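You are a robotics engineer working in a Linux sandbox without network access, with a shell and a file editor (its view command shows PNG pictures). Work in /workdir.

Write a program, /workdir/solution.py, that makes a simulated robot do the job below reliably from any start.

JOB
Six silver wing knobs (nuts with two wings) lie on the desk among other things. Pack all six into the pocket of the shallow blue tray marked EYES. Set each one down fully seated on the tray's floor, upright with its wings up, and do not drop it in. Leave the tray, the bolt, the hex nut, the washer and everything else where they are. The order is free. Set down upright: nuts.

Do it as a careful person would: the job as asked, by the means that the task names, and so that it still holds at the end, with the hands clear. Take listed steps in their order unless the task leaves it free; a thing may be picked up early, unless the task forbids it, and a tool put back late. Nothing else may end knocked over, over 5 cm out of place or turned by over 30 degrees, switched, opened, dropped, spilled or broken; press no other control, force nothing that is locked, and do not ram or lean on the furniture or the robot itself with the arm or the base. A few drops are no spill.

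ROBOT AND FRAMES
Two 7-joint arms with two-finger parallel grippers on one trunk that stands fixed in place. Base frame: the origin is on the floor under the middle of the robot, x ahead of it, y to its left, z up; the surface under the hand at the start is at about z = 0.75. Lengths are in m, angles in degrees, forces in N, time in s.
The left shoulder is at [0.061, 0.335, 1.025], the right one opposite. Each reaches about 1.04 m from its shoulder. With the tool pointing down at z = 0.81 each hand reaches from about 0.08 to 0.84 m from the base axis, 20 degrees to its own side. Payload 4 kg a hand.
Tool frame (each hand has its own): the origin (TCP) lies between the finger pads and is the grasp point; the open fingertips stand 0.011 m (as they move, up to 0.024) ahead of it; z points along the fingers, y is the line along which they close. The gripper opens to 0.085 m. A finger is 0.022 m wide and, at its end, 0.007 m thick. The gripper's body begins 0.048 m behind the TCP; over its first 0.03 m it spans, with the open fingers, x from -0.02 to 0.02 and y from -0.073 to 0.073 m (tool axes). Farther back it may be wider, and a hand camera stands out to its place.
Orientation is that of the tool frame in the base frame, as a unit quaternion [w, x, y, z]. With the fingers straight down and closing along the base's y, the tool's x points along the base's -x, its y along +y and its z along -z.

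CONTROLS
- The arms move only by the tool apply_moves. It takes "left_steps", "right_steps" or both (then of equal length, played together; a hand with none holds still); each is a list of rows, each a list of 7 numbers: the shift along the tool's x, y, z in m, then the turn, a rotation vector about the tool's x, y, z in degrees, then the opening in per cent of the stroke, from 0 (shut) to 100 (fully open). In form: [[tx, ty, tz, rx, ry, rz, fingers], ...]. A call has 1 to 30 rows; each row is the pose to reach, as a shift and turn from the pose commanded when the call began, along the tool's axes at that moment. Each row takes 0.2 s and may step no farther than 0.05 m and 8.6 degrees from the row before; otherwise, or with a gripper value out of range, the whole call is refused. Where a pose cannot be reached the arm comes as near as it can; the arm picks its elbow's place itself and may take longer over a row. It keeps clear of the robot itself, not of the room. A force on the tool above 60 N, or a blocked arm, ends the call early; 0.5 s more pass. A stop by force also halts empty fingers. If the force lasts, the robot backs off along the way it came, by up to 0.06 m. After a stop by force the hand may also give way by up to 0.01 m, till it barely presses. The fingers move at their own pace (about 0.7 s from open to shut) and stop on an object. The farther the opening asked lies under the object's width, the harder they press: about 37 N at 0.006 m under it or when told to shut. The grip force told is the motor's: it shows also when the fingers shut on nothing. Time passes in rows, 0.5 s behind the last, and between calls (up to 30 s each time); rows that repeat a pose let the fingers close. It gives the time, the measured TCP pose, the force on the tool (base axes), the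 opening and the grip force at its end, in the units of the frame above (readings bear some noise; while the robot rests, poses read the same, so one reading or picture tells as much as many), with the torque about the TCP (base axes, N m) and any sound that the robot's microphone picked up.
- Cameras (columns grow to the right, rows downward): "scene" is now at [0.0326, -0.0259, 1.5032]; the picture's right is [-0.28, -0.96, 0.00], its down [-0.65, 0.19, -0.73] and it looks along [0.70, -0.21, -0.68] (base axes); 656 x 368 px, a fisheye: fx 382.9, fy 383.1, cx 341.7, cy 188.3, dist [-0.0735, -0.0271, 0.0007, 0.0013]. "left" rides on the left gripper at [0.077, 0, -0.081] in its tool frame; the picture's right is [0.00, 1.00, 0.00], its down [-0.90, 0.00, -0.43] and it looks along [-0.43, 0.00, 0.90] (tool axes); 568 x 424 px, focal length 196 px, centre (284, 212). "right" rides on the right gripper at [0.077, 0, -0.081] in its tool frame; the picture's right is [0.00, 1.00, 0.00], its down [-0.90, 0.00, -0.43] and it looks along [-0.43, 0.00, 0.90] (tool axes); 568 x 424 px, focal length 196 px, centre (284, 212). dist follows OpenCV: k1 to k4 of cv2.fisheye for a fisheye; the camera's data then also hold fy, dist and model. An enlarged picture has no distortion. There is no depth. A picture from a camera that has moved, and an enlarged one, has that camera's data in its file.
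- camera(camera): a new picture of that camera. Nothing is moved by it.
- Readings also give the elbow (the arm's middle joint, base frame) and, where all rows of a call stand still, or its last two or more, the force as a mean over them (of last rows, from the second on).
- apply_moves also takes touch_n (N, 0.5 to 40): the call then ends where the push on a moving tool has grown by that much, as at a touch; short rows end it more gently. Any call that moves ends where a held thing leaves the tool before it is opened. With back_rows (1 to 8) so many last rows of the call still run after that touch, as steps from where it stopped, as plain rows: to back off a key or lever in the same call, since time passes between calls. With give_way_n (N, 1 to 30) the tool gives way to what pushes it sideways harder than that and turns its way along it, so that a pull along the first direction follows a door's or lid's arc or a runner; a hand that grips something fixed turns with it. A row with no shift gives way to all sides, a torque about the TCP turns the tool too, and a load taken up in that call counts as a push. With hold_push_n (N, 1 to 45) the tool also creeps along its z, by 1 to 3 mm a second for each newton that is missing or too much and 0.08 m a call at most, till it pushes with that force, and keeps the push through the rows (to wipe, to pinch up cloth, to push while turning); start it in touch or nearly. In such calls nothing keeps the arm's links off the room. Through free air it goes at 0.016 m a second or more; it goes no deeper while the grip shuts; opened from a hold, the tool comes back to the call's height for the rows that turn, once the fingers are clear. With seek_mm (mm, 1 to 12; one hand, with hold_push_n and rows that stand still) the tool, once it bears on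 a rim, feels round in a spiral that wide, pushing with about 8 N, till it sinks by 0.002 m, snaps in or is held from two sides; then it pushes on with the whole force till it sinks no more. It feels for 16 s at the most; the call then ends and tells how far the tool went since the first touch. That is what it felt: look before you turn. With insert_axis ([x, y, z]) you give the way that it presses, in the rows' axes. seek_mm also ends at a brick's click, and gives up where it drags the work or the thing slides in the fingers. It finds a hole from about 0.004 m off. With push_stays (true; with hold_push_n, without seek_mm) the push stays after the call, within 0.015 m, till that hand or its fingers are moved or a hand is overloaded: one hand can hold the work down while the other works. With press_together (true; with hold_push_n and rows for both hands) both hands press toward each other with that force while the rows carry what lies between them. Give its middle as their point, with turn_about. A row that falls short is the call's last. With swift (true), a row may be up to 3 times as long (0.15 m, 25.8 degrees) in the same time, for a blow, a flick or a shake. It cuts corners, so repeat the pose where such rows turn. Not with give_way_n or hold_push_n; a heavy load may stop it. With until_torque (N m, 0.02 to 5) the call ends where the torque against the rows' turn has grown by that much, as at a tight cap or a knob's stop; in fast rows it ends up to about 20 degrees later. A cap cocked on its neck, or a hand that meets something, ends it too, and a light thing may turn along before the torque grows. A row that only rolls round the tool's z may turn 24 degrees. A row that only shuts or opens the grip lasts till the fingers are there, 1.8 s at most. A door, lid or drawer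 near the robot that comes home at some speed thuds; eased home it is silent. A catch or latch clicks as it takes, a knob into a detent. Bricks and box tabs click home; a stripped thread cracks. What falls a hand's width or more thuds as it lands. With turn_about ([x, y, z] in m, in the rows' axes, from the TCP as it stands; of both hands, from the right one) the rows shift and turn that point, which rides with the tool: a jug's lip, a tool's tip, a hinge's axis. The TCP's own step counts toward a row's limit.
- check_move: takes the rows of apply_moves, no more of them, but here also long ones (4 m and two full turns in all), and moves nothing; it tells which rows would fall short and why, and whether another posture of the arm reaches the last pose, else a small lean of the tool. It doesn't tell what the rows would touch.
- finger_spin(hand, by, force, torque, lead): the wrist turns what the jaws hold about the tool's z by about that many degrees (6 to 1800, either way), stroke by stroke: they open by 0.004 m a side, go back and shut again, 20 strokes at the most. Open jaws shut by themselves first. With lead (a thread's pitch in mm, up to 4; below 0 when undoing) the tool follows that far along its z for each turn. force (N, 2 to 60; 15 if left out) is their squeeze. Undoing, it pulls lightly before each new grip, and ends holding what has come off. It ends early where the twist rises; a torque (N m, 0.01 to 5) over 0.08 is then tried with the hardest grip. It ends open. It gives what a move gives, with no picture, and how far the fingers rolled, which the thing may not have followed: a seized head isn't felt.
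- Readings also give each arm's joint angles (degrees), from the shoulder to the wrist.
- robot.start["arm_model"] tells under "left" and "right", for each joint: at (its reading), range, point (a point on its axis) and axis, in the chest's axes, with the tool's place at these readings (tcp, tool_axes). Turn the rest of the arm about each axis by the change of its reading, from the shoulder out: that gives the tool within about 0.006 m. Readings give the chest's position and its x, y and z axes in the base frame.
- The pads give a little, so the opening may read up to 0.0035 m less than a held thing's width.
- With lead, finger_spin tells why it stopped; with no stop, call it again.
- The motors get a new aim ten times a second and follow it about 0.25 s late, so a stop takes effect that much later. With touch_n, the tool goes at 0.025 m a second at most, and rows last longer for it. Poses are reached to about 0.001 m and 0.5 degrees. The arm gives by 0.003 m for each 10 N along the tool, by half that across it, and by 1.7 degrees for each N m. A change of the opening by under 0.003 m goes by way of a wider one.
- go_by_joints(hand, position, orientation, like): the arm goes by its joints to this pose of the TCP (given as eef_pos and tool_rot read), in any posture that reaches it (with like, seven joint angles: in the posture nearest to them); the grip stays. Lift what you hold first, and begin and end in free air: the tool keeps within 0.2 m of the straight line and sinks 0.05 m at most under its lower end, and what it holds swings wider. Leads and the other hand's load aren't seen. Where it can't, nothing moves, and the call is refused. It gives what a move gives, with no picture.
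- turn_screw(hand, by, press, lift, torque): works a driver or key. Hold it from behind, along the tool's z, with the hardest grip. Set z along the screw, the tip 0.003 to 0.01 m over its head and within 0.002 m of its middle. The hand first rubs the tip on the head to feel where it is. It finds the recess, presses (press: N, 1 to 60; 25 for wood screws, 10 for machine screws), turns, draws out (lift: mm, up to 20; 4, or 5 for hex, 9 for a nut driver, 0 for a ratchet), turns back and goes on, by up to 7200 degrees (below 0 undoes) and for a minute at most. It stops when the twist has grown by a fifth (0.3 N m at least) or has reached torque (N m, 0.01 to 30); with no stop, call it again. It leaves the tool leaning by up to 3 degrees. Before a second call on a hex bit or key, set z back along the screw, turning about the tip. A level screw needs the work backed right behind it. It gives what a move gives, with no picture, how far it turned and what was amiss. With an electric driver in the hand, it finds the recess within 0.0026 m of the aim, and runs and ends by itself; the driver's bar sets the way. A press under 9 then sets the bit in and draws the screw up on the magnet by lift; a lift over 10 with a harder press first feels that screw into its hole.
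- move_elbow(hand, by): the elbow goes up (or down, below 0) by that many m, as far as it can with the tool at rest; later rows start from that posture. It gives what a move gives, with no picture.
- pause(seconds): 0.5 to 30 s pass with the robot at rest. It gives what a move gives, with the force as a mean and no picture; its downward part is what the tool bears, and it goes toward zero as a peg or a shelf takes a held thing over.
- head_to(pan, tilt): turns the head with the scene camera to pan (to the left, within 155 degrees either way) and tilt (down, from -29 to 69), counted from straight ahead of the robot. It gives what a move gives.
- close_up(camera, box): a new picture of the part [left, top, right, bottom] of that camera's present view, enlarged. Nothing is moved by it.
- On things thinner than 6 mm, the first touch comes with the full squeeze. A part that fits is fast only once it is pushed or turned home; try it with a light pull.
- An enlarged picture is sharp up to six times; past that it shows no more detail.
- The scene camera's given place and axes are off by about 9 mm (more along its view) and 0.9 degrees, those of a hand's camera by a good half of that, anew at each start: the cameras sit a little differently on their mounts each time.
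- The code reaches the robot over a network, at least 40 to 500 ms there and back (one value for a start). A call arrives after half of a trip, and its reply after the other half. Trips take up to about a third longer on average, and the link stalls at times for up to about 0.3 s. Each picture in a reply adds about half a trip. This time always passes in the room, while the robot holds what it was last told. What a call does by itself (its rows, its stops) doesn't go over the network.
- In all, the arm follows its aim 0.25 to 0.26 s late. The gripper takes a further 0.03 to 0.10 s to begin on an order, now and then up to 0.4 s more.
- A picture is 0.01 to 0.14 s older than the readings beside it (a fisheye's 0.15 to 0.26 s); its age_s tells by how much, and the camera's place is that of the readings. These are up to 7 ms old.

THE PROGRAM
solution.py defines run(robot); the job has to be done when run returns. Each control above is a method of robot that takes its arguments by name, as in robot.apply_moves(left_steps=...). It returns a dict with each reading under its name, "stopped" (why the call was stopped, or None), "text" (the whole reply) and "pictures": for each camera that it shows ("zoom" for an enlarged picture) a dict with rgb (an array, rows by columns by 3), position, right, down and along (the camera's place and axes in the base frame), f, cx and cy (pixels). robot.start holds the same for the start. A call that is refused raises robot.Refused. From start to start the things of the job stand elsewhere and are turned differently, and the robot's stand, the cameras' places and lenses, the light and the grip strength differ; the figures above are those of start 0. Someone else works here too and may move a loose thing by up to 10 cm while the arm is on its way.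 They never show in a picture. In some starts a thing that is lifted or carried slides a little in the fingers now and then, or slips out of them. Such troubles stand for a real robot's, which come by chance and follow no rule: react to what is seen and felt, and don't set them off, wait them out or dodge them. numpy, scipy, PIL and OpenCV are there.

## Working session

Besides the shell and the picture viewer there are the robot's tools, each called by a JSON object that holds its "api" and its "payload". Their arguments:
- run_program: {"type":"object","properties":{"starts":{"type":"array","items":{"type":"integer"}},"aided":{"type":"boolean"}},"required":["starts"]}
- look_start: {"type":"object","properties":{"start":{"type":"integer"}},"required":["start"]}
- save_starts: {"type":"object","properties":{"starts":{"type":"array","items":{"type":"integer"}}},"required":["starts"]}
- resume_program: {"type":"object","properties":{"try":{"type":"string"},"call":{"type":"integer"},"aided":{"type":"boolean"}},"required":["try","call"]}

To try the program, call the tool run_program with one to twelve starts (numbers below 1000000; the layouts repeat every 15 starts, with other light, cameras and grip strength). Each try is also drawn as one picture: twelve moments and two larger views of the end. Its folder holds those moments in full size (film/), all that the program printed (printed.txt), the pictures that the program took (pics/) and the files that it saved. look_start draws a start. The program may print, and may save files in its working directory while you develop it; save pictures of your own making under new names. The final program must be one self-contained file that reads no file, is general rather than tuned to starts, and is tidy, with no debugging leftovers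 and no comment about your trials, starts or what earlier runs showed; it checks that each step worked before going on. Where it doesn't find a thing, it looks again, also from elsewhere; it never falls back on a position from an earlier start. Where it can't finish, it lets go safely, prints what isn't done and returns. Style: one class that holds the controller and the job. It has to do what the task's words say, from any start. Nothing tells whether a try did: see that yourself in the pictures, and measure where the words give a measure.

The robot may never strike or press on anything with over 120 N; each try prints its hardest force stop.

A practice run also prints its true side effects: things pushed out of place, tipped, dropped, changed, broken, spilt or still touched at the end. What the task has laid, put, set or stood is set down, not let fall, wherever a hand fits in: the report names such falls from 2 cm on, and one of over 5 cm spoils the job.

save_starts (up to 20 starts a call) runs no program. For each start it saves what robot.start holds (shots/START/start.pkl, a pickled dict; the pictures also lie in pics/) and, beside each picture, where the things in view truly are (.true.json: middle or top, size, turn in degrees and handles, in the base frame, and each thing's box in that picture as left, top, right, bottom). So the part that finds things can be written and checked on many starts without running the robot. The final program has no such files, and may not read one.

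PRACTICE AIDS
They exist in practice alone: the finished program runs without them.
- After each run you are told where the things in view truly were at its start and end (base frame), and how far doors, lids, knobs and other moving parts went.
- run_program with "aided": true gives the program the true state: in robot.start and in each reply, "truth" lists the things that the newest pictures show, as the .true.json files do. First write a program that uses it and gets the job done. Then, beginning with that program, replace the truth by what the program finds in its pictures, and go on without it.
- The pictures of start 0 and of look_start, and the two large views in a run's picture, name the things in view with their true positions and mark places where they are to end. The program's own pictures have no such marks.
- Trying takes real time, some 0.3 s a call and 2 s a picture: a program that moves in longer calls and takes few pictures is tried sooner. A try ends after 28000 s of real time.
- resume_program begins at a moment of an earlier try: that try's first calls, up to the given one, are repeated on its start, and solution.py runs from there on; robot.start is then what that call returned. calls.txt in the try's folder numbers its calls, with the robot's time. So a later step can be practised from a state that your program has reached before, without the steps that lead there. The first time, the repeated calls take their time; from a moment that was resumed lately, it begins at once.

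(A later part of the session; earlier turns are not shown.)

View /workdir/dev/m_a.png

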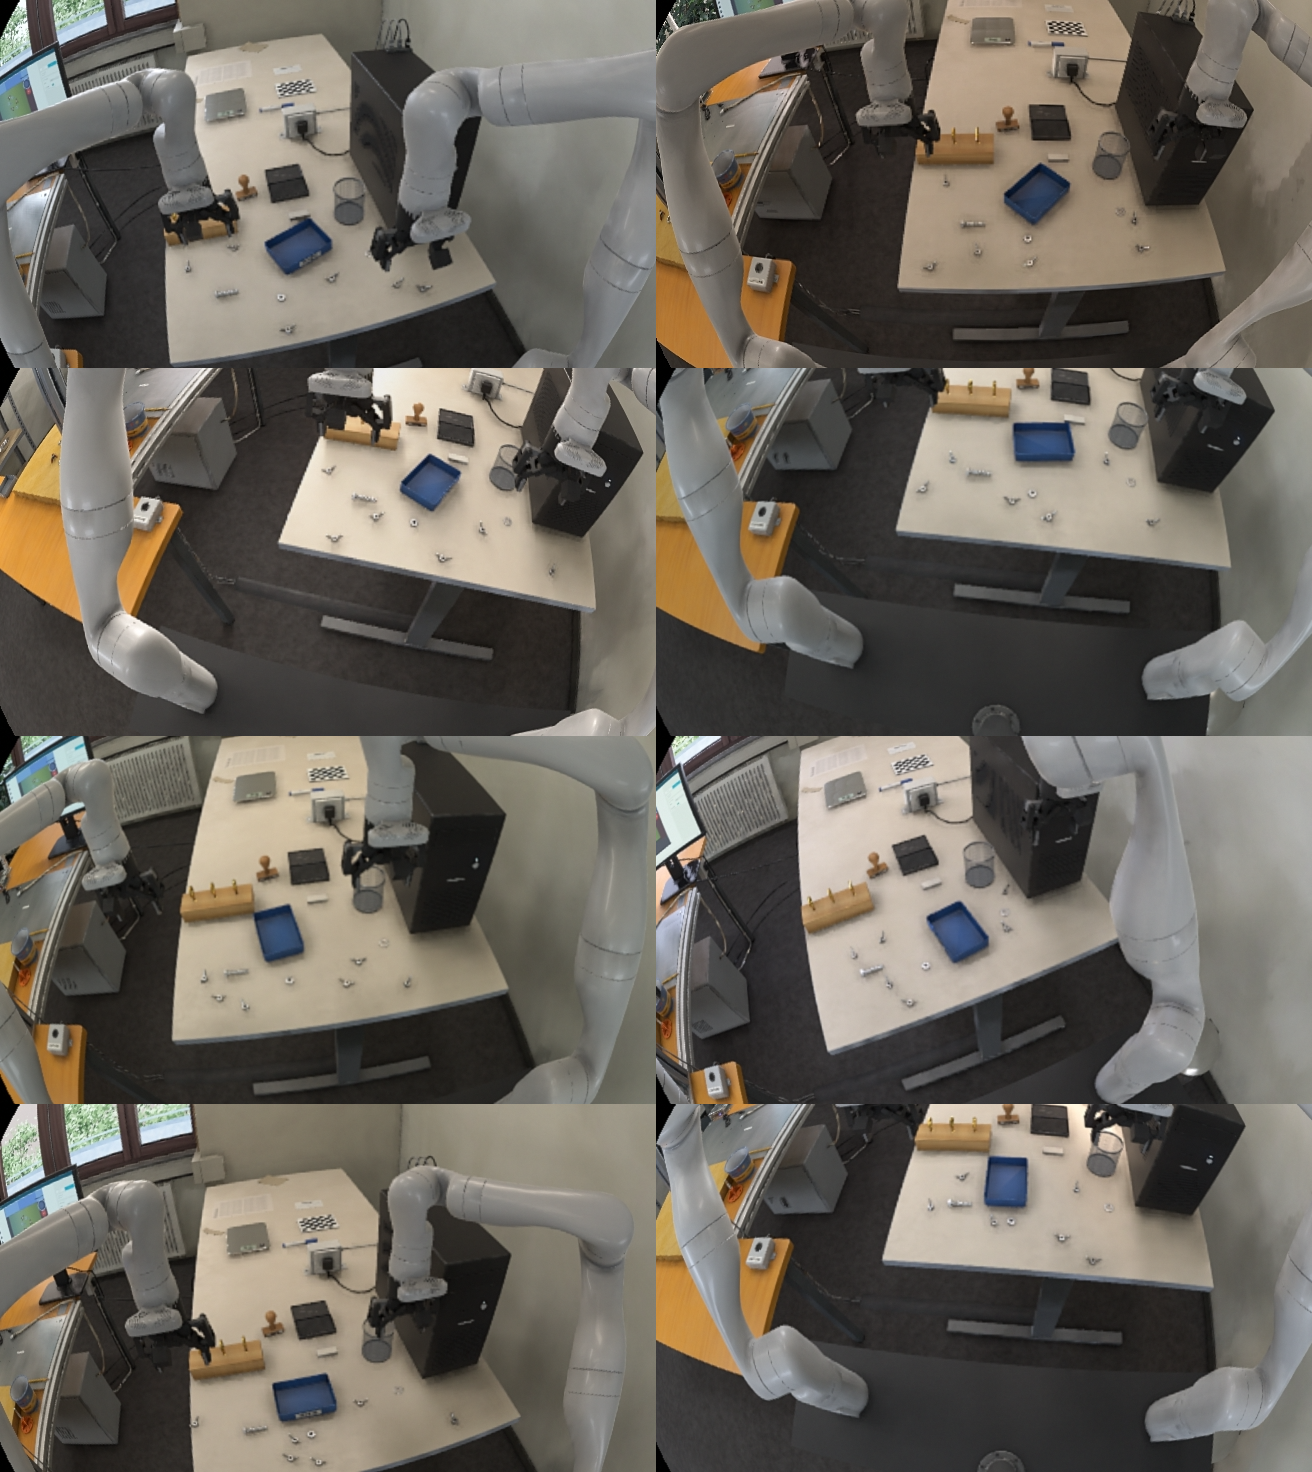

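View /workdir/dev/m_b.png

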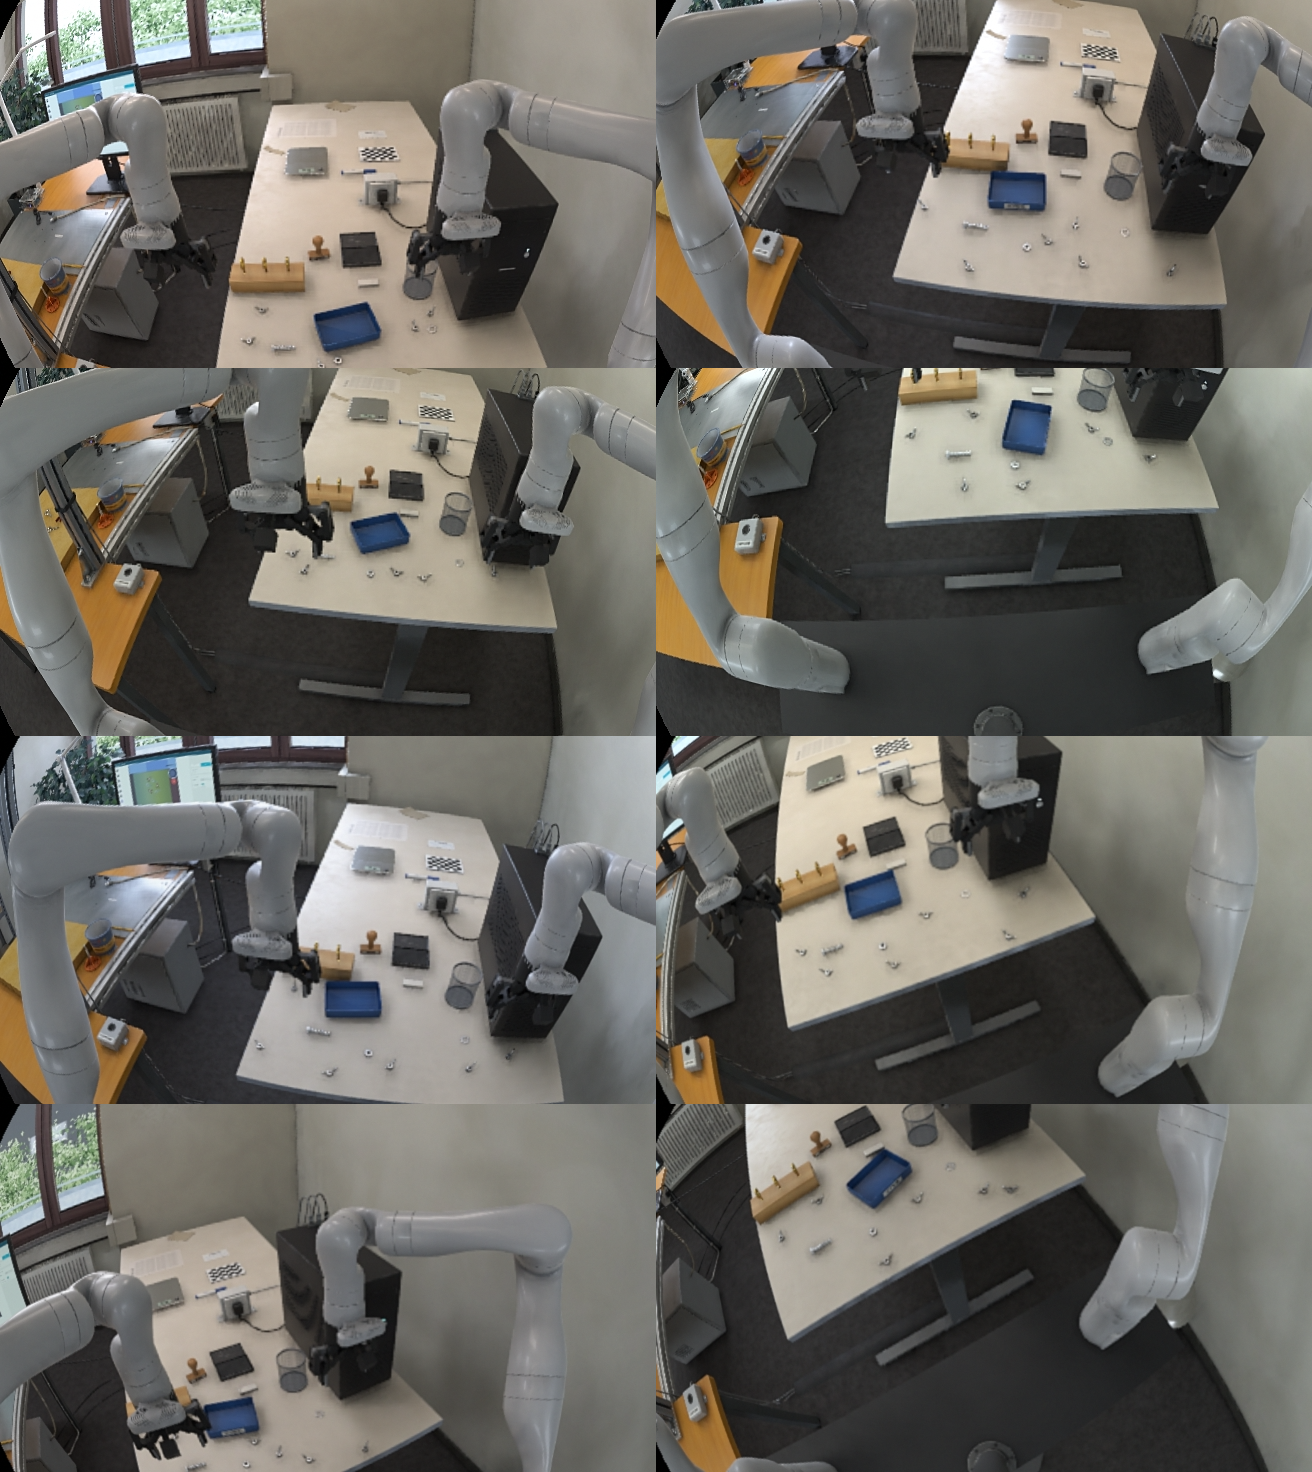

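```bash
cd /workdir; cat > dev/base.py <<'E'
import numpy as np, pickle, time
from scipy.spatial.transform import Rotation as Rot
def R_of(q): return Rot.from_quat([q[1],q[2],q[3],q[0]]).as_matrix()
DOWN=np.diag([-1.,1,-1])
def ori(yaw,tilt=0,roll=0): return Rot.from_euler('z',yaw,degrees=True).as_matrix()@DOWN@Rot.from_euler('y',tilt,degrees=True).as_matrix()@Rot.from_euler('x',roll,degrees=True).as_matrix()
class B:
    def __init__(s,robot):
        s.r=robot; s.last=robot.start
        s.cmd={h:(np.array(s.last[h+'_eef_pos']),R_of(s.last[h+'_tool_rot'])) for h in('left','right')}
        s.g={h:s.last[h+'_grip_width']/0.085*100 for h in('left','right')}
        s.log=[]
    def move(s,h,p=None,R=None,g=None,step=0.04,**kw):
        p0,R0=s.cmd[h]
        p=p0 if p is None else np.array(p,float); R=R0 if R is None else R
        g=min(100,s.g[h] if g is None else g)
        d=R0.T@(p-p0); rv=Rot.from_matrix(R0.T@R).as_rotvec(degrees=True)
        n=int(max(1,np.ceil(np.linalg.norm(d)/step),np.ceil(np.linalg.norm(rv)/8)))
        rows=[[*(d*k/n),*(rv*k/n),g] for k in range(1,n+1)]
        s.last=s.r.apply_moves(**{h+'_steps':[[float(v) for v in r] for r in rows]},**kw)
        s.cmd[h]=(p,R); s.g[h]=g
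        print(h,'->',np.round(p,4),s.last[h+'_eef_pos'],s.last['stopped'],s.last['time_s'],list(s.last.get('pictures',{})))
        return s.last
    def keep(s,name,rep):
        s.log.append((name,rep,s.last)); pickle.dump(s.log,open('log.pkl','wb'))
    def zoom(s,h,pic,P,size):
        d=np.array(P)-pic['position']; z=d@pic['along']
        u=pic['cx']+pic['f']*(d@pic['right'])/z; v=pic['cy']+pic['f']*(d@pic['down'])/z
        r=size*pic['f']/z
        return s.r.close_up(camera=h,box=[int(u-r),int(v-r),int(u+r),int(v+r)])
E
cat dev/base.py > solution.py; cat >> solution.py <<'E'
def run(robot):
    b=B(robot)
    r=b.move('right',[0.33,-0.33,1.0]); print(r['text'])
    r=b.move('left',[0.48,-0.022,0.90])
    c=robot.camera(camera='left'); b.keep('a',c); print(c['text'])
    z=b.zoom('left',c['pictures']['left'],[0.405,-0.022,0.76],0.05); b.keep('az',z); print(z['text']); print({k:v for k,v in z['pictures']['zoom'].items() if k!='rgb'},z['pictures']['zoom']['rgb'].shape)
    z=b.zoom('left',c['pictures']['left'],[0.49,-0.025,0.76],0.05); b.keep('az2',z)
    r=b.move('left',[0.405,-0.022,0.83],ori(-81),g=35)
    c=robot.camera(camera='left'); b.keep('b',c)
    z=b.zoom('left',c['pictures']['left'],[0.405,-0.022,0.76],0.04); b.keep('bz',z)
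    r=b.move('left',[0.405,-0.022,0.776],step=0.02)
    z=b.zoom('left',robot.camera(camera='left')['pictures']['left'],[0.405,-0.022,0.76],0.04); b.keep('cz',z)
    r=b.move('left',g=0); print(r['text'])
    r=b.move('left',[0.405,-0.022,0.82],step=0.02); print(r['text'])
    c=robot.camera(camera='left'); b.keep('d',c)
    z=b.zoom('left',c['pictures']['left'],[0.405,-0.022,0.804],0.04); b.keep('dz',z)
    r=b.move('left',[0.42,0.0,0.95],ori(0))
    print(robot.check_move(right_steps=[[0,0.1,0,0,0,0,100]])['text'])
    r=b.move('right',[0.36,-0.26,0.98],ori(90,-50))
    c=robot.camera(camera='right'); b.keep('e',c)
    z=b.zoom('right',c['pictures']['right'],[0.42,0,0.935],0.035); b.keep('ez',z)
    z=b.zoom('right',c['pictures']['right'],[0.42,0,1.03],0.13); b.keep('ez2',z)
    r=b.move('left',None,ori(-90))
    c=robot.camera(camera='right'); b.keep('f',c)
    z=b.zoom('right',c['pictures']['right'],[0.42,0,0.935],0.035); b.keep('fz',z)
    z=b.zoom('right',c['pictures']['right'],[0.42,0,1.03],0.13); b.keep('fz2',z)
    c=robot.camera(camera='scene'); b.keep('g',c)
E
```

```text
(no output)
```

{"api": "run_program", "payload": {"starts": [0], "aided": true}}

```text
start 0: the program ran to its end; ended at 21 s after 26 calls; force stops 0; side effects: spare wing nut is still touched; picture: runs/002_start0/film.png
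truly, at the start (base frame, m): wing nut middle [0.624, 0.194, 0.76], turned 164.0 degrees; eye tray middle [0.619, -0.095, 0.766], turned -69.0 degrees; wing nut middle [0.663, 0.066, 0.76], turned 85.0 degrees; wing nut middle [0.405, -0.022, 0.76], turned -81.0 degrees; wing nut middle [0.511, -0.149, 0.76], turned -78.0 degrees; wing nut middle [0.45, -0.289, 0.76], turned 108.0 degrees; wing nut middle [0.42, -0.342, 0.76], turned 64.0 degrees; bolt middle [0.53, 0.1, 0.759], turned -90.0 degrees; nut middle [0.49, -0.025, 0.754], turned -90.0 degrees; brass screw eye middle [0.75, 0.09, 0.804], turned -90.0 degrees; brass screw eye middle [0.75, 0.15, 0.804], turned -90.0 degrees; washer middle [0.56, -0.26, 0.751], turned -90.0 degrees; brass screw eye middle [0.75, 0.21, 0.804], turned -90.0 degrees; test block middle [0.75, 0.15, 0.772], turned -90.0 degrees; eraser middle [0.73, -0.12, 0.756], turned -90.0 degrees; pen pot middle [0.7, -0.25, 0.799], turned -90.0 degrees
truly, at the end (base frame, m): wing nut middle [0.624, 0.194, 0.76], turned 164.0 degrees; eye tray middle [0.619, -0.095, 0.766], turned -69.0 degrees; wing nut middle [0.663, 0.066, 0.76], turned 85.0 degrees; wing nut middle [0.42, 0.0, 0.933], turned -90.0 degrees; wing nut middle [0.511, -0.149, 0.76], turned -78.0 degrees; nut middle [0.49, -0.025, 0.754], turned -90.0 degrees; bolt middle [0.53, 0.1, 0.759], turned -90.0 degrees; washer middle [0.56, -0.26, 0.751], turned -90.0 degrees; brass screw eye middle [0.75, 0.09, 0.804], turned -90.0 degrees; eraser middle [0.73, -0.12, 0.756], turned -90.0 degrees; brass screw eye middle [0.75, 0.15, 0.804], turned -90.0 degrees; pen pot middle [0.7, -0.25, 0.799], turned -90.0 degrees; test block middle [0.75, 0.15, 0.772], turned -90.0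 degrees; brass screw eye middle [0.75, 0.21, 0.804], turned -90.0 degrees; vision computer middle [0.752, -0.41, 0.934], turned -90.0 degrees
2.7 []
taken
4.33 times; it has an f, cx and cy of its own
{'position': array([ 0.4019, -0.0216,  0.9822]), 'right': array([ 0.0014,  1.    , -0.0017]), 'down': array([ 9.018e-01, -5.000e-04,  4.321e-01]), 'along': array([ 0.4321, -0.0021, -0.9018]), 'f': 850.4, 'cx': 286.2, 'cy': 605.7, 'age_s': 0.046} (424, 568, 3)
left -> [ 0.405 -0.022  0.83 ] [0.4055, -0.0225, 0.8318] None 5.9 []
left -> [ 0.405 -0.022  0.776] [0.4047, -0.0225, 0.7762] None 7.3 []
left -> [ 0.405 -0.022  0.776] [0.4048, -0.0225, 0.7766] None 8.8 []
time_s: 8.8
left_eef_pos: [0.4048, -0.0225, 0.7766]
left_tool_rot: [0.0, 0.651, 0.759, 0.0]
left_contact_force: [0.0, -0.1, 0.4]
left_mean force: [-0.04, 0.17, 0.04]
left_moment: [-0.01, 0.01, 0.01]
left_grip_width: 0.0123
left_grip_force: 36.4
left_joint angles: [13.8, 60.0, -57.7, 94.9, 57.9, 59.7, 170.2]
left_elbow: [0.4149, 0.2518, 1.24]
right_eef_pos: [0.3295, -0.3287, 0.9999]
right_tool_rot: [0.0, 0.0, 1.0, 0.0]
right_contact_force: [-0.1, 0.6, -0.2]
right_mean force: [0.14, -0.13, -0.28]
right_moment: [-0.01, -0.01, 0.04]
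right_grip_width: 0.085
right_grip_force: 0.0
right_joint angles: [-80.9, 18.7, -97.9, 116.0, 20.0, 67.9, 154.7]
right_elbow: [0.0674, -0.4586, 1.4264]
left joints allow a turn about the tool's z of: [10.0, -360.0]
chest position: [-0.0, 0.0001, 1.0248]
chest axes: [[1.0, 0.0, 0.0], [0.0, 1.0, 0.0], [0.0, 0.0, 1.0]]
head pan, tilt: [-16.3, 42.9]
left -> [ 0.405 -0.022  0.82 ] [0.4054, -0.0234, 0.8203] None 9.9 []
time_s: 9.9
left_eef_pos: [0.4054, -0.0234, 0.8203]
left_tool_rot: [0.0, 0.65, 0.76, 0.0]
left_contact_force: [0.2, -1.0, 0.7]
left_moment: [-0.03, 0.01, 0.0]
left_grip_width: 0.0123
left_grip_force: 37.0
left_joint angles: [12.7, 56.4, -60.8, 93.0, 53.8, 64.2, 172.9]
left_elbow: [0.403, 0.2641, 1.2602]
right_eef_pos: [0.3295, -0.3287, 0.9999]
right_tool_rot: [0.0, 0.0, 1.0, 0.0]
right_contact_force: [-0.4, -0.1, 0.1]
right_moment: [-0.02, -0.03, -0.02]
right_grip_width: 0.085
right_grip_force: 0.2
right_joint angles: [-80.9, 18.7, -97.9, 116.0, 20.0, 67.9, 154.7]
right_elbow: [0.0674, -0.4586, 1.4264]
left joints allow a turn about the tool's z of: [10.0, -360.0]
chest position: [-0.0, 0.0001, 1.0248]
chest axes: [[1.0, 0.0, 0.0], [0.0, 1.0, 0.0], [0.0, 0.0, 1.0]]
head pan, tilt: [-16.3, 42.9]
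left -> [0.42 0.   0.95] [0.4206, -0.0018, 0.9511] None 13.0 []
every row is in reach
right -> [ 0.36 -0.26  0.98] [0.3586, -0.26, 0.9812] None 17.1 []
left -> [0.42 0.   0.95] [0.4192, -0.0008, 0.9497] None 20.6 []
```

```bash
cd /workdir; ls runs/002_start0 runs/002_start0/pics; head -40 runs/002_start0/printed.txt; cat runs/002_start0/calls.txt | cut -c1-150; python3 -c "
from PIL import Image
import glob
fs=sorted(glob.glob('runs/002_start0/pics/*.png'))
print(fs)
"
```

```text
runs/002_start0:
calls.txt
film
film.png
log.pkl
pics
printed.txt
solution.py

runs/002_start0/pics:
000_left.json
000_left.png
000_right.json
000_right.png
000_scene.json
000_scene.png
003_left.json
003_left.png
004_zoom.json
004_zoom.png
005_zoom.json
005_zoom.png
008_left.json
008_left.png
009_zoom.json
009_zoom.png
011_left.json
011_left.png
012_zoom.json
012_zoom.png
015_left.json
015_left.png
016_zoom.json
016_zoom.png
021_right.json
021_right.png
022_zoom.json
022_zoom.png
023_zoom.json
023_zoom.png
026_right.json
026_right.png
027_zoom.json
027_zoom.png
028_zoom.json
028_zoom.png
029_scene.json
029_scene.png
right -> [ 0.33 -0.33  1.  ] [0.3294, -0.3289, 0.9998] None 1.3 []
time_s: 1.3
left_eef_pos: [0.5359, 0.0913, 0.9598]
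left_tool_rot: [0.0, 0.0, 1.0, 0.0]
left_contact_force: [0.3, -0.1, 0.1]
left_moment: [-0.01, -0.01, -0.02]
left_grip_width: 0.0851
left_grip_force: 0.1
left_joint angles: [11.6, 37.0, -27.2, 74.5, 16.7, 72.4, 140.9]
left_elbow: [0.3081, 0.2861, 1.3642]
right_eef_pos: [0.3294, -0.3289, 0.9998]
right_tool_rot: [0.002, 0.0, 1.0, 0.001]
right_contact_force: [0.2, -0.3, 0.3]
right_moment: [-0.01, 0.01, 0.0]
right_grip_width: 0.085
right_grip_force: 0.1
right_joint angles: [-81.5, 18.7, -98.4, 116.1, 20.0, 67.7, 154.8]
right_elbow: [0.0665, -0.4572, 1.423]
right joints allow a turn about the tool's z of: [350.0, -80.0]
chest position: [-0.0, 0.0001, 1.0248]
chest axes: [[1.0, 0.0, 0.0], [0.0, 1.0, 0.0001], [0.0, -0.0001, 1.0]]
head pan, tilt: [-16.3, 42.9]
left -> [ 0.48  -0.022  0.9  ] [0.48, -0.0201, 0.9007] None 2.7 []
taken
4.33 times; it has an f, cx and cy of its own
{'position': array([ 0.4019, -0.0216,  0.9822]), 'right': array([ 0.0014,  1.    , -0.0017]), 'down': array([ 9.018e-01, -5.000e-04,  4.321e-01]), 'along': array([ 0.4321, -0.0021, -0.9018]), 'f': 850.4, 'cx': 286.2, 'cy': 605.7, 'age_s': 0.046} (424, 568, 3)
left -> [ 0.405 -0.022  0.83 ] [0.4055, -0.0225, 0.8318] None 5.9 []
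left -> [ 0.405 -0.022  0.776] [0.4047, -0.0225, 0.7762] None 7.3 []
left -> [ 0.405 -0.022  0.776] [0.4048, -0.0225, 0.7766] None 8.8 []
time_s: 8.8
left_eef_pos: [0.4048, -0.0225, 0.7766]
left_tool_rot: [0.0, 0.651, 0.759, 0.0]
left_contact_force: [0.0, -0.1, 0.4]
left_mean force: [-0.04, 0.17, 0.04]
left_moment: [-0.01, 0.01, 0.01]
left_grip_width: 0.0123
left_grip_force: 36.4
left_joint angles: [13.8, 60.0, -57.7, 94.9, 57.9, 59.7, 170.2]
left_elbow: [0.4149, 0.2518, 1.24]
right_eef_pos: [0.3295, -0.3287, 0.9999]
1 1.3 s apply_moves
2 2.7 s apply_moves
3 2.8 s camera
4 2.9 s close_up
5 3.0 s close_up
6 5.9 s apply_moves
7 5.9 s camera
8 6.1 s close_up
9 7.3 s apply_moves
10 7.4 s camera
11 7.5 s close_up
12 8.8 s apply_moves
13 9.9 s apply_moves
14 10.0 s camera
15 10.2 s close_up
16 13.0 s apply_moves
17 13.1 s check_move
18 17.1 s apply_moves
19 17.2 s camera
20 17.3 s close_up
21 17.4 s close_up
22 20.6 s apply_moves
23 20.6 s camera
24 20.8 s close_up
25 20.9 s close_up
26 21.1 s camera
['runs/002_start0/pics/000_left.png', 'runs/002_start0/pics/000_right.png', 'runs/002_start0/pics/000_scene.png', 'runs/002_start0/pics/003_left.png', 'runs/002_start0/pics/004_zoom.png', 'runs/002_start0/pics/005_zoom.png', 'runs/002_start0/pics/008_left.png', 'runs/002_start0/pics/009_zoom.png', 'runs/002_start0/pics/011_left.png', 'runs/002_start0/pics/012_zoom.png', 'runs/002_start0/pics/015_left.png', 'runs/002_start0/pics/016_zoom.png', 'runs/002_start0/pics/021_right.png', 'runs/002_start0/pics/022_zoom.png', 'runs/002_start0/pics/023_zoom.png', 'runs/002_start0/pics/026_right.png', 'runs/002_start0/pics/027_zoom.png', 'runs/002_start0/pics/028_zoom.png', 'runs/002_start0/pics/029_scene.png']
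```

```bash
cd /workdir; cat > dev/mont.py <<'E'
import sys
from PIL import Image, ImageDraw
def mont(files,out,cols=3,scale=1.0):
    ims=[Image.open(f).convert('RGB') if isinstance(f,str) else Image.fromarray(f) for f in files]
    ims=[i.resize((int(i.width*scale),int(i.height*scale))) for i in ims]
    w=max(i.width for i in ims);h=max(i.height for i in ims)
    W=Image.new('RGB',(w*cols,h*((len(ims)+cols-1)//cols)))
    for k,i in enumerate(ims):
        if isinstance(files[k],str): ImageDraw.Draw(i).text((2,2),'/'.join(files[k].split('/')[-3::2]),fill=(255,255,0))
        W.paste(i,((k%cols)*w,(k//cols)*h))
    W.save(out)
if __name__=='__main__': mont(sys.argv[4:],sys.argv[1],int(sys.argv[2]),float(sys.argv[3]))
E
P=runs/002_start0/pics; python3 dev/mont.py dev/m.png 3 1 $P/003_left.png $P/004_zoom.png $P/005_zoom.png $P/008_left.png $P/009_zoom.png $P/012_zoom.png $P/015_left.png $P/016_zoom.png $P/021_right.png; python3 dev/mont.py dev/m2.png 3 1 $P/022_zoom.png $P/023_zoom.png $P/026_right.png $P/027_zoom.png $P/028_zoom.png $P/029_scene.png
```

```text
(no output)
```

View /workdir/dev/m.png

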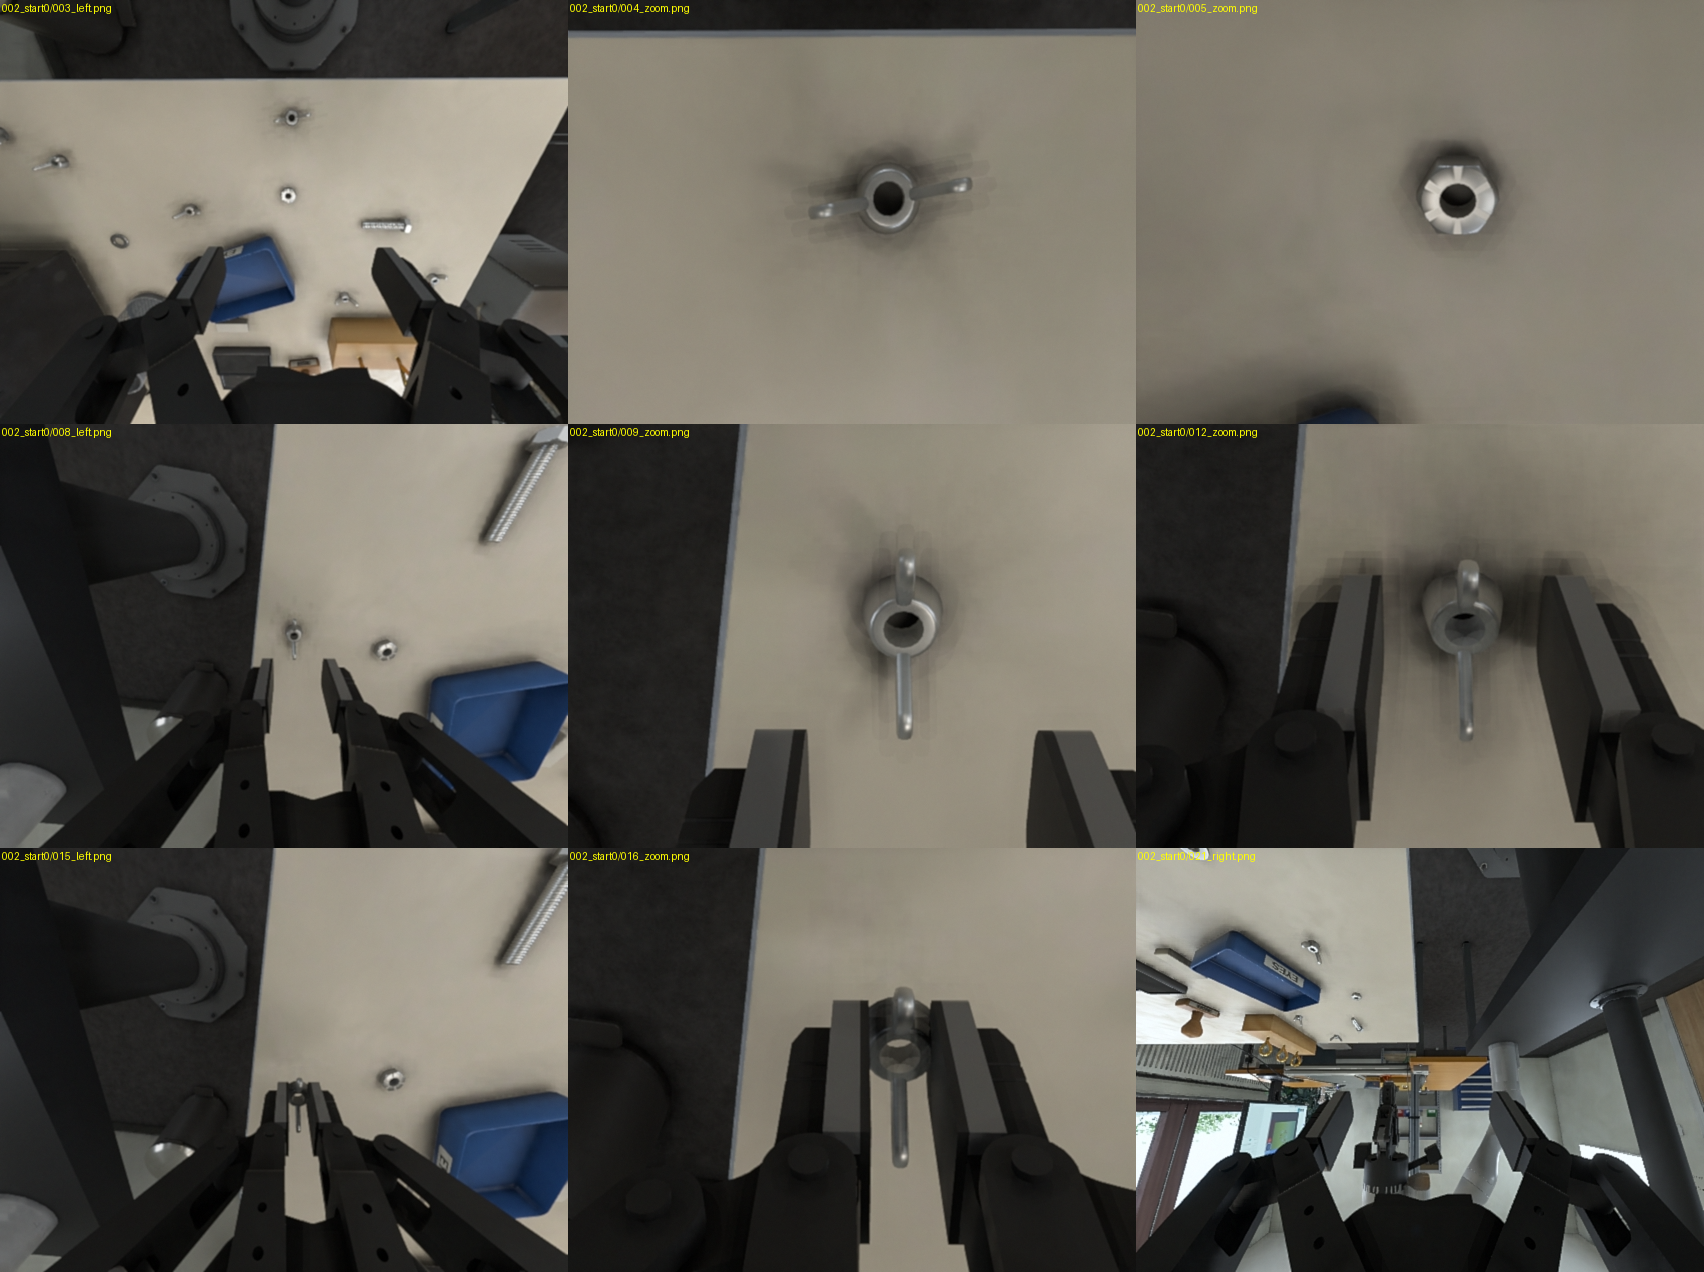

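View /workdir/dev/m2.png

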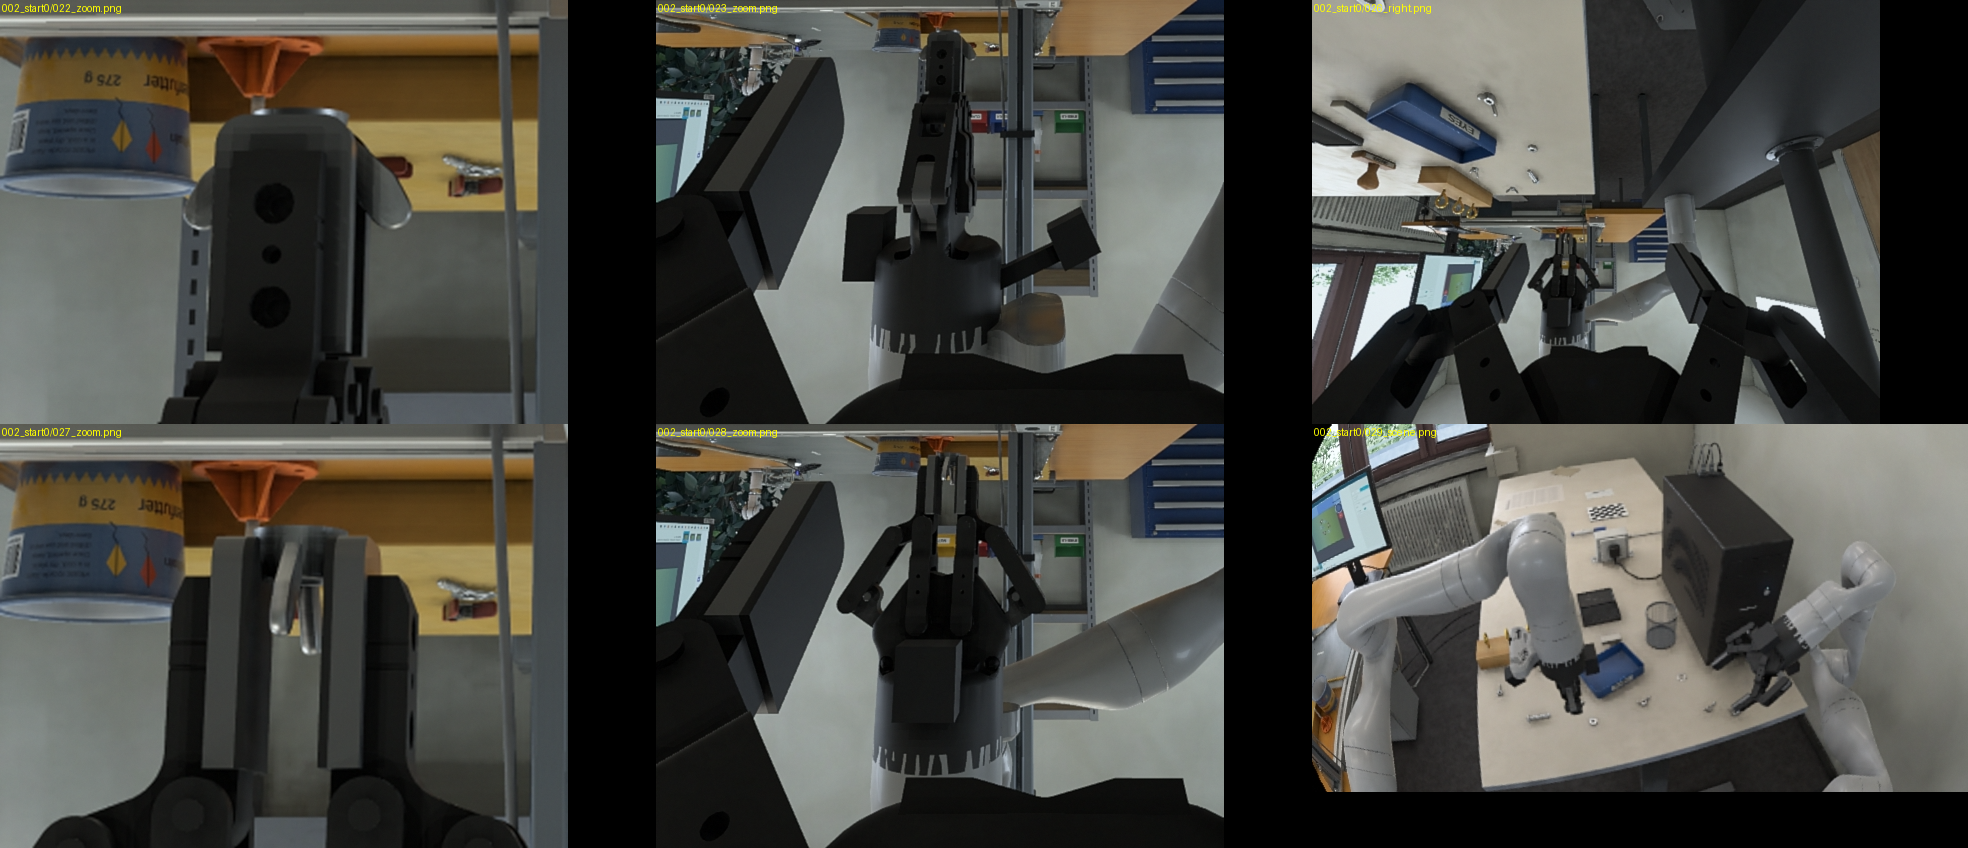

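```bash
cd /workdir; cat > dev/meas.py <<'E'
import pickle,numpy as np,cv2,sys
sys.path.insert(0,'dev')
from base import R_of
from mont import mont
L={n:(r,l) for n,r,l in pickle.load(open('runs/002_start0/log.pkl','rb'))}
def proj(pic,P):
    d=P-pic['position']; z=d@pic['along']
    return np.stack([pic['cx']+pic['f']*(d@pic['right'])/z, pic['cy']+pic['f']*(d@pic['down'])/z],-1)
def ortho(name,ax,rng,zr,res,step,cam='zoom'):
    r,l=L[name]; pic=r['pictures'][cam]; p=np.array(l['left_eef_pos']);R=R_of(l['left_tool_rot'])
    a=np.arange(-rng,rng,res); z=np.arange(zr[0],zr[1],res)
    A,Z=np.meshgrid(a,z); P=p+A[...,None]*R[:,ax]+Z[...,None]*R[:,2]
    uv=proj(pic,P).astype(np.float32)
    im=cv2.remap(pic['rgb'],uv[...,0],uv[...,1],cv2.INTER_CUBIC)
    im=(255*(im/255.)**0.6).astype(np.uint8).copy()
    for v in np.arange(-0.3,0.3,step):
        c=int(round((v+rng)/res)); rr=int(round((v-zr[0])/res))
        if 0<=c<im.shape[1]: im[:,c]=im[:,c]*0.6+np.array([100,0,0]); cv2.putText(im,'%d'%round(v*1000),(c+2,10),0,0.35,(255,255,0))
        if 0<=rr<im.shape[0]: im[rr]=im[rr]*0.6+np.array([100,0,0]); cv2.putText(im,'%d'%round(v*1000),(2,rr-2),0,0.35,(255,255,0))
    return im
mont([ortho('ez2',0,0.13,(-0.22,0.04),0.0004,0.02),ortho('fz2',1,0.13,(-0.22,0.04),0.0004,0.02),ortho('ez',0,0.03,(-0.025,0.035),0.0000923,0.005),ortho('fz',1,0.03,(-0.025,0.035),0.0000923,0.005)],'dev/m.png',2)
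E
python3 dev/meas.py
```

```text
(no output)
```

View /workdir/dev/m.png

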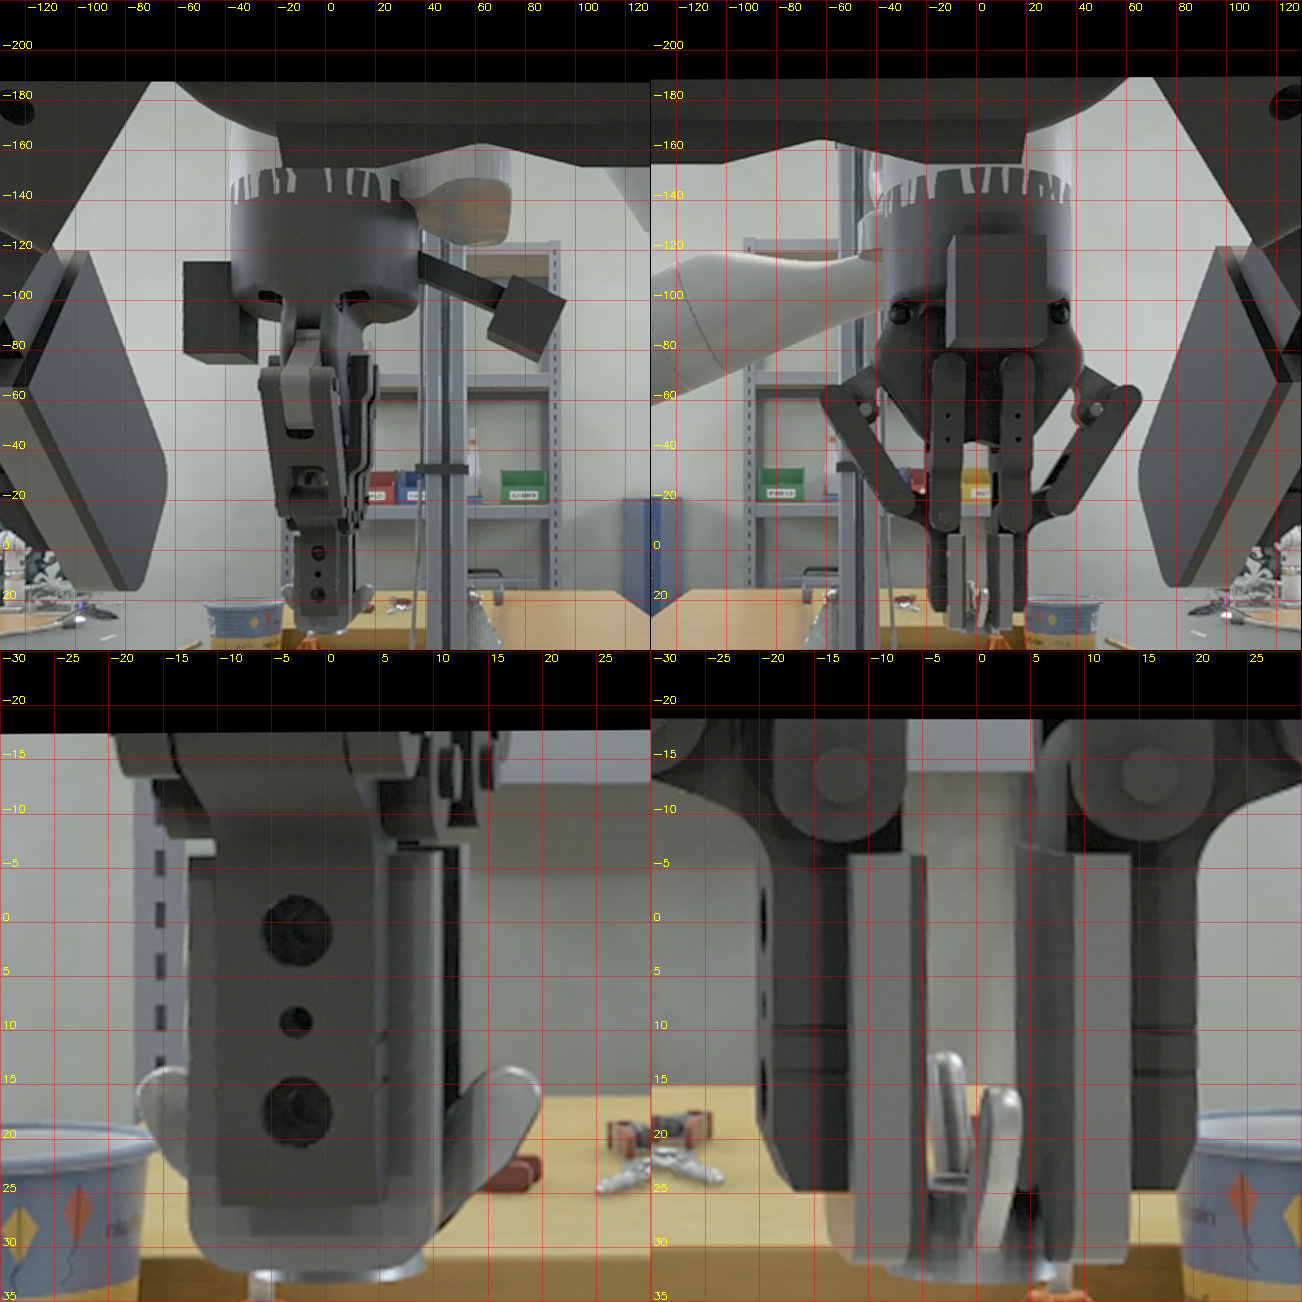

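```bash
cd /workdir; cat > dev/top.py <<'E'
import pickle,numpy as np,cv2,sys
sys.path.insert(0,'dev')
from mont import mont
def proj(pic,P):
    d=P-pic['position']; z=d@pic['along']; x=(d@pic['right']);y=(d@pic['down'])
    if pic.get('model')=='fisheye':
        r=np.hypot(x,y); th=np.arctan2(r,z); k=pic['dist']; t=th*(1+k[0]*th**2+k[1]*th**4+k[2]*th**6+k[3]*th**8)
        return np.stack([pic['cx']+pic['f']*t*x/r,pic['cy']+pic['fy']*t*y/r],-1)
    return np.stack([pic['cx']+pic['f']*x/z, pic['cy']+pic['f']*y/z],-1)
def top(pic,z,xr=(0.0,1.3),yr=(-0.9,0.6),res=0.002,step=0.1):
    X,Y=np.meshgrid(np.arange(xr[1],xr[0],-res),np.arange(yr[1],yr[0],-res),indexing='ij')
    uv=proj(pic,np.stack([X,Y,0*X+z],-1)).astype(np.float32)
    im=cv2.remap(pic['rgb'],uv[...,0],uv[...,1],cv2.INTER_LINEAR)
    im=(255*(im/255.)**0.7).astype(np.uint8).copy()
    for v in np.arange(-2,2,step):
        c=int(round((yr[1]-v)/res)); rr=int(round((xr[1]-v)/res))
        if 0<=c<im.shape[1]: im[:,c]=im[:,c]*0.6+np.array([100,0,0]); cv2.putText(im,'%.2f'%v,(c+2,10),0,0.35,(255,255,0))
        if 0<=rr<im.shape[0]: im[rr]=im[rr]*0.6+np.array([100,0,0]); cv2.putText(im,'%.2f'%v,(2,rr-2),0,0.35,(255,255,0))
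    return im
if __name__=='__main__':
    s=pickle.load(open('shots/13/start.pkl','rb'))['pictures']['scene']
    mont([top(s,0.75),top(s,0.0)],'dev/m.png',2)
E
python3 dev/top.py
```

```text
(no output)
```

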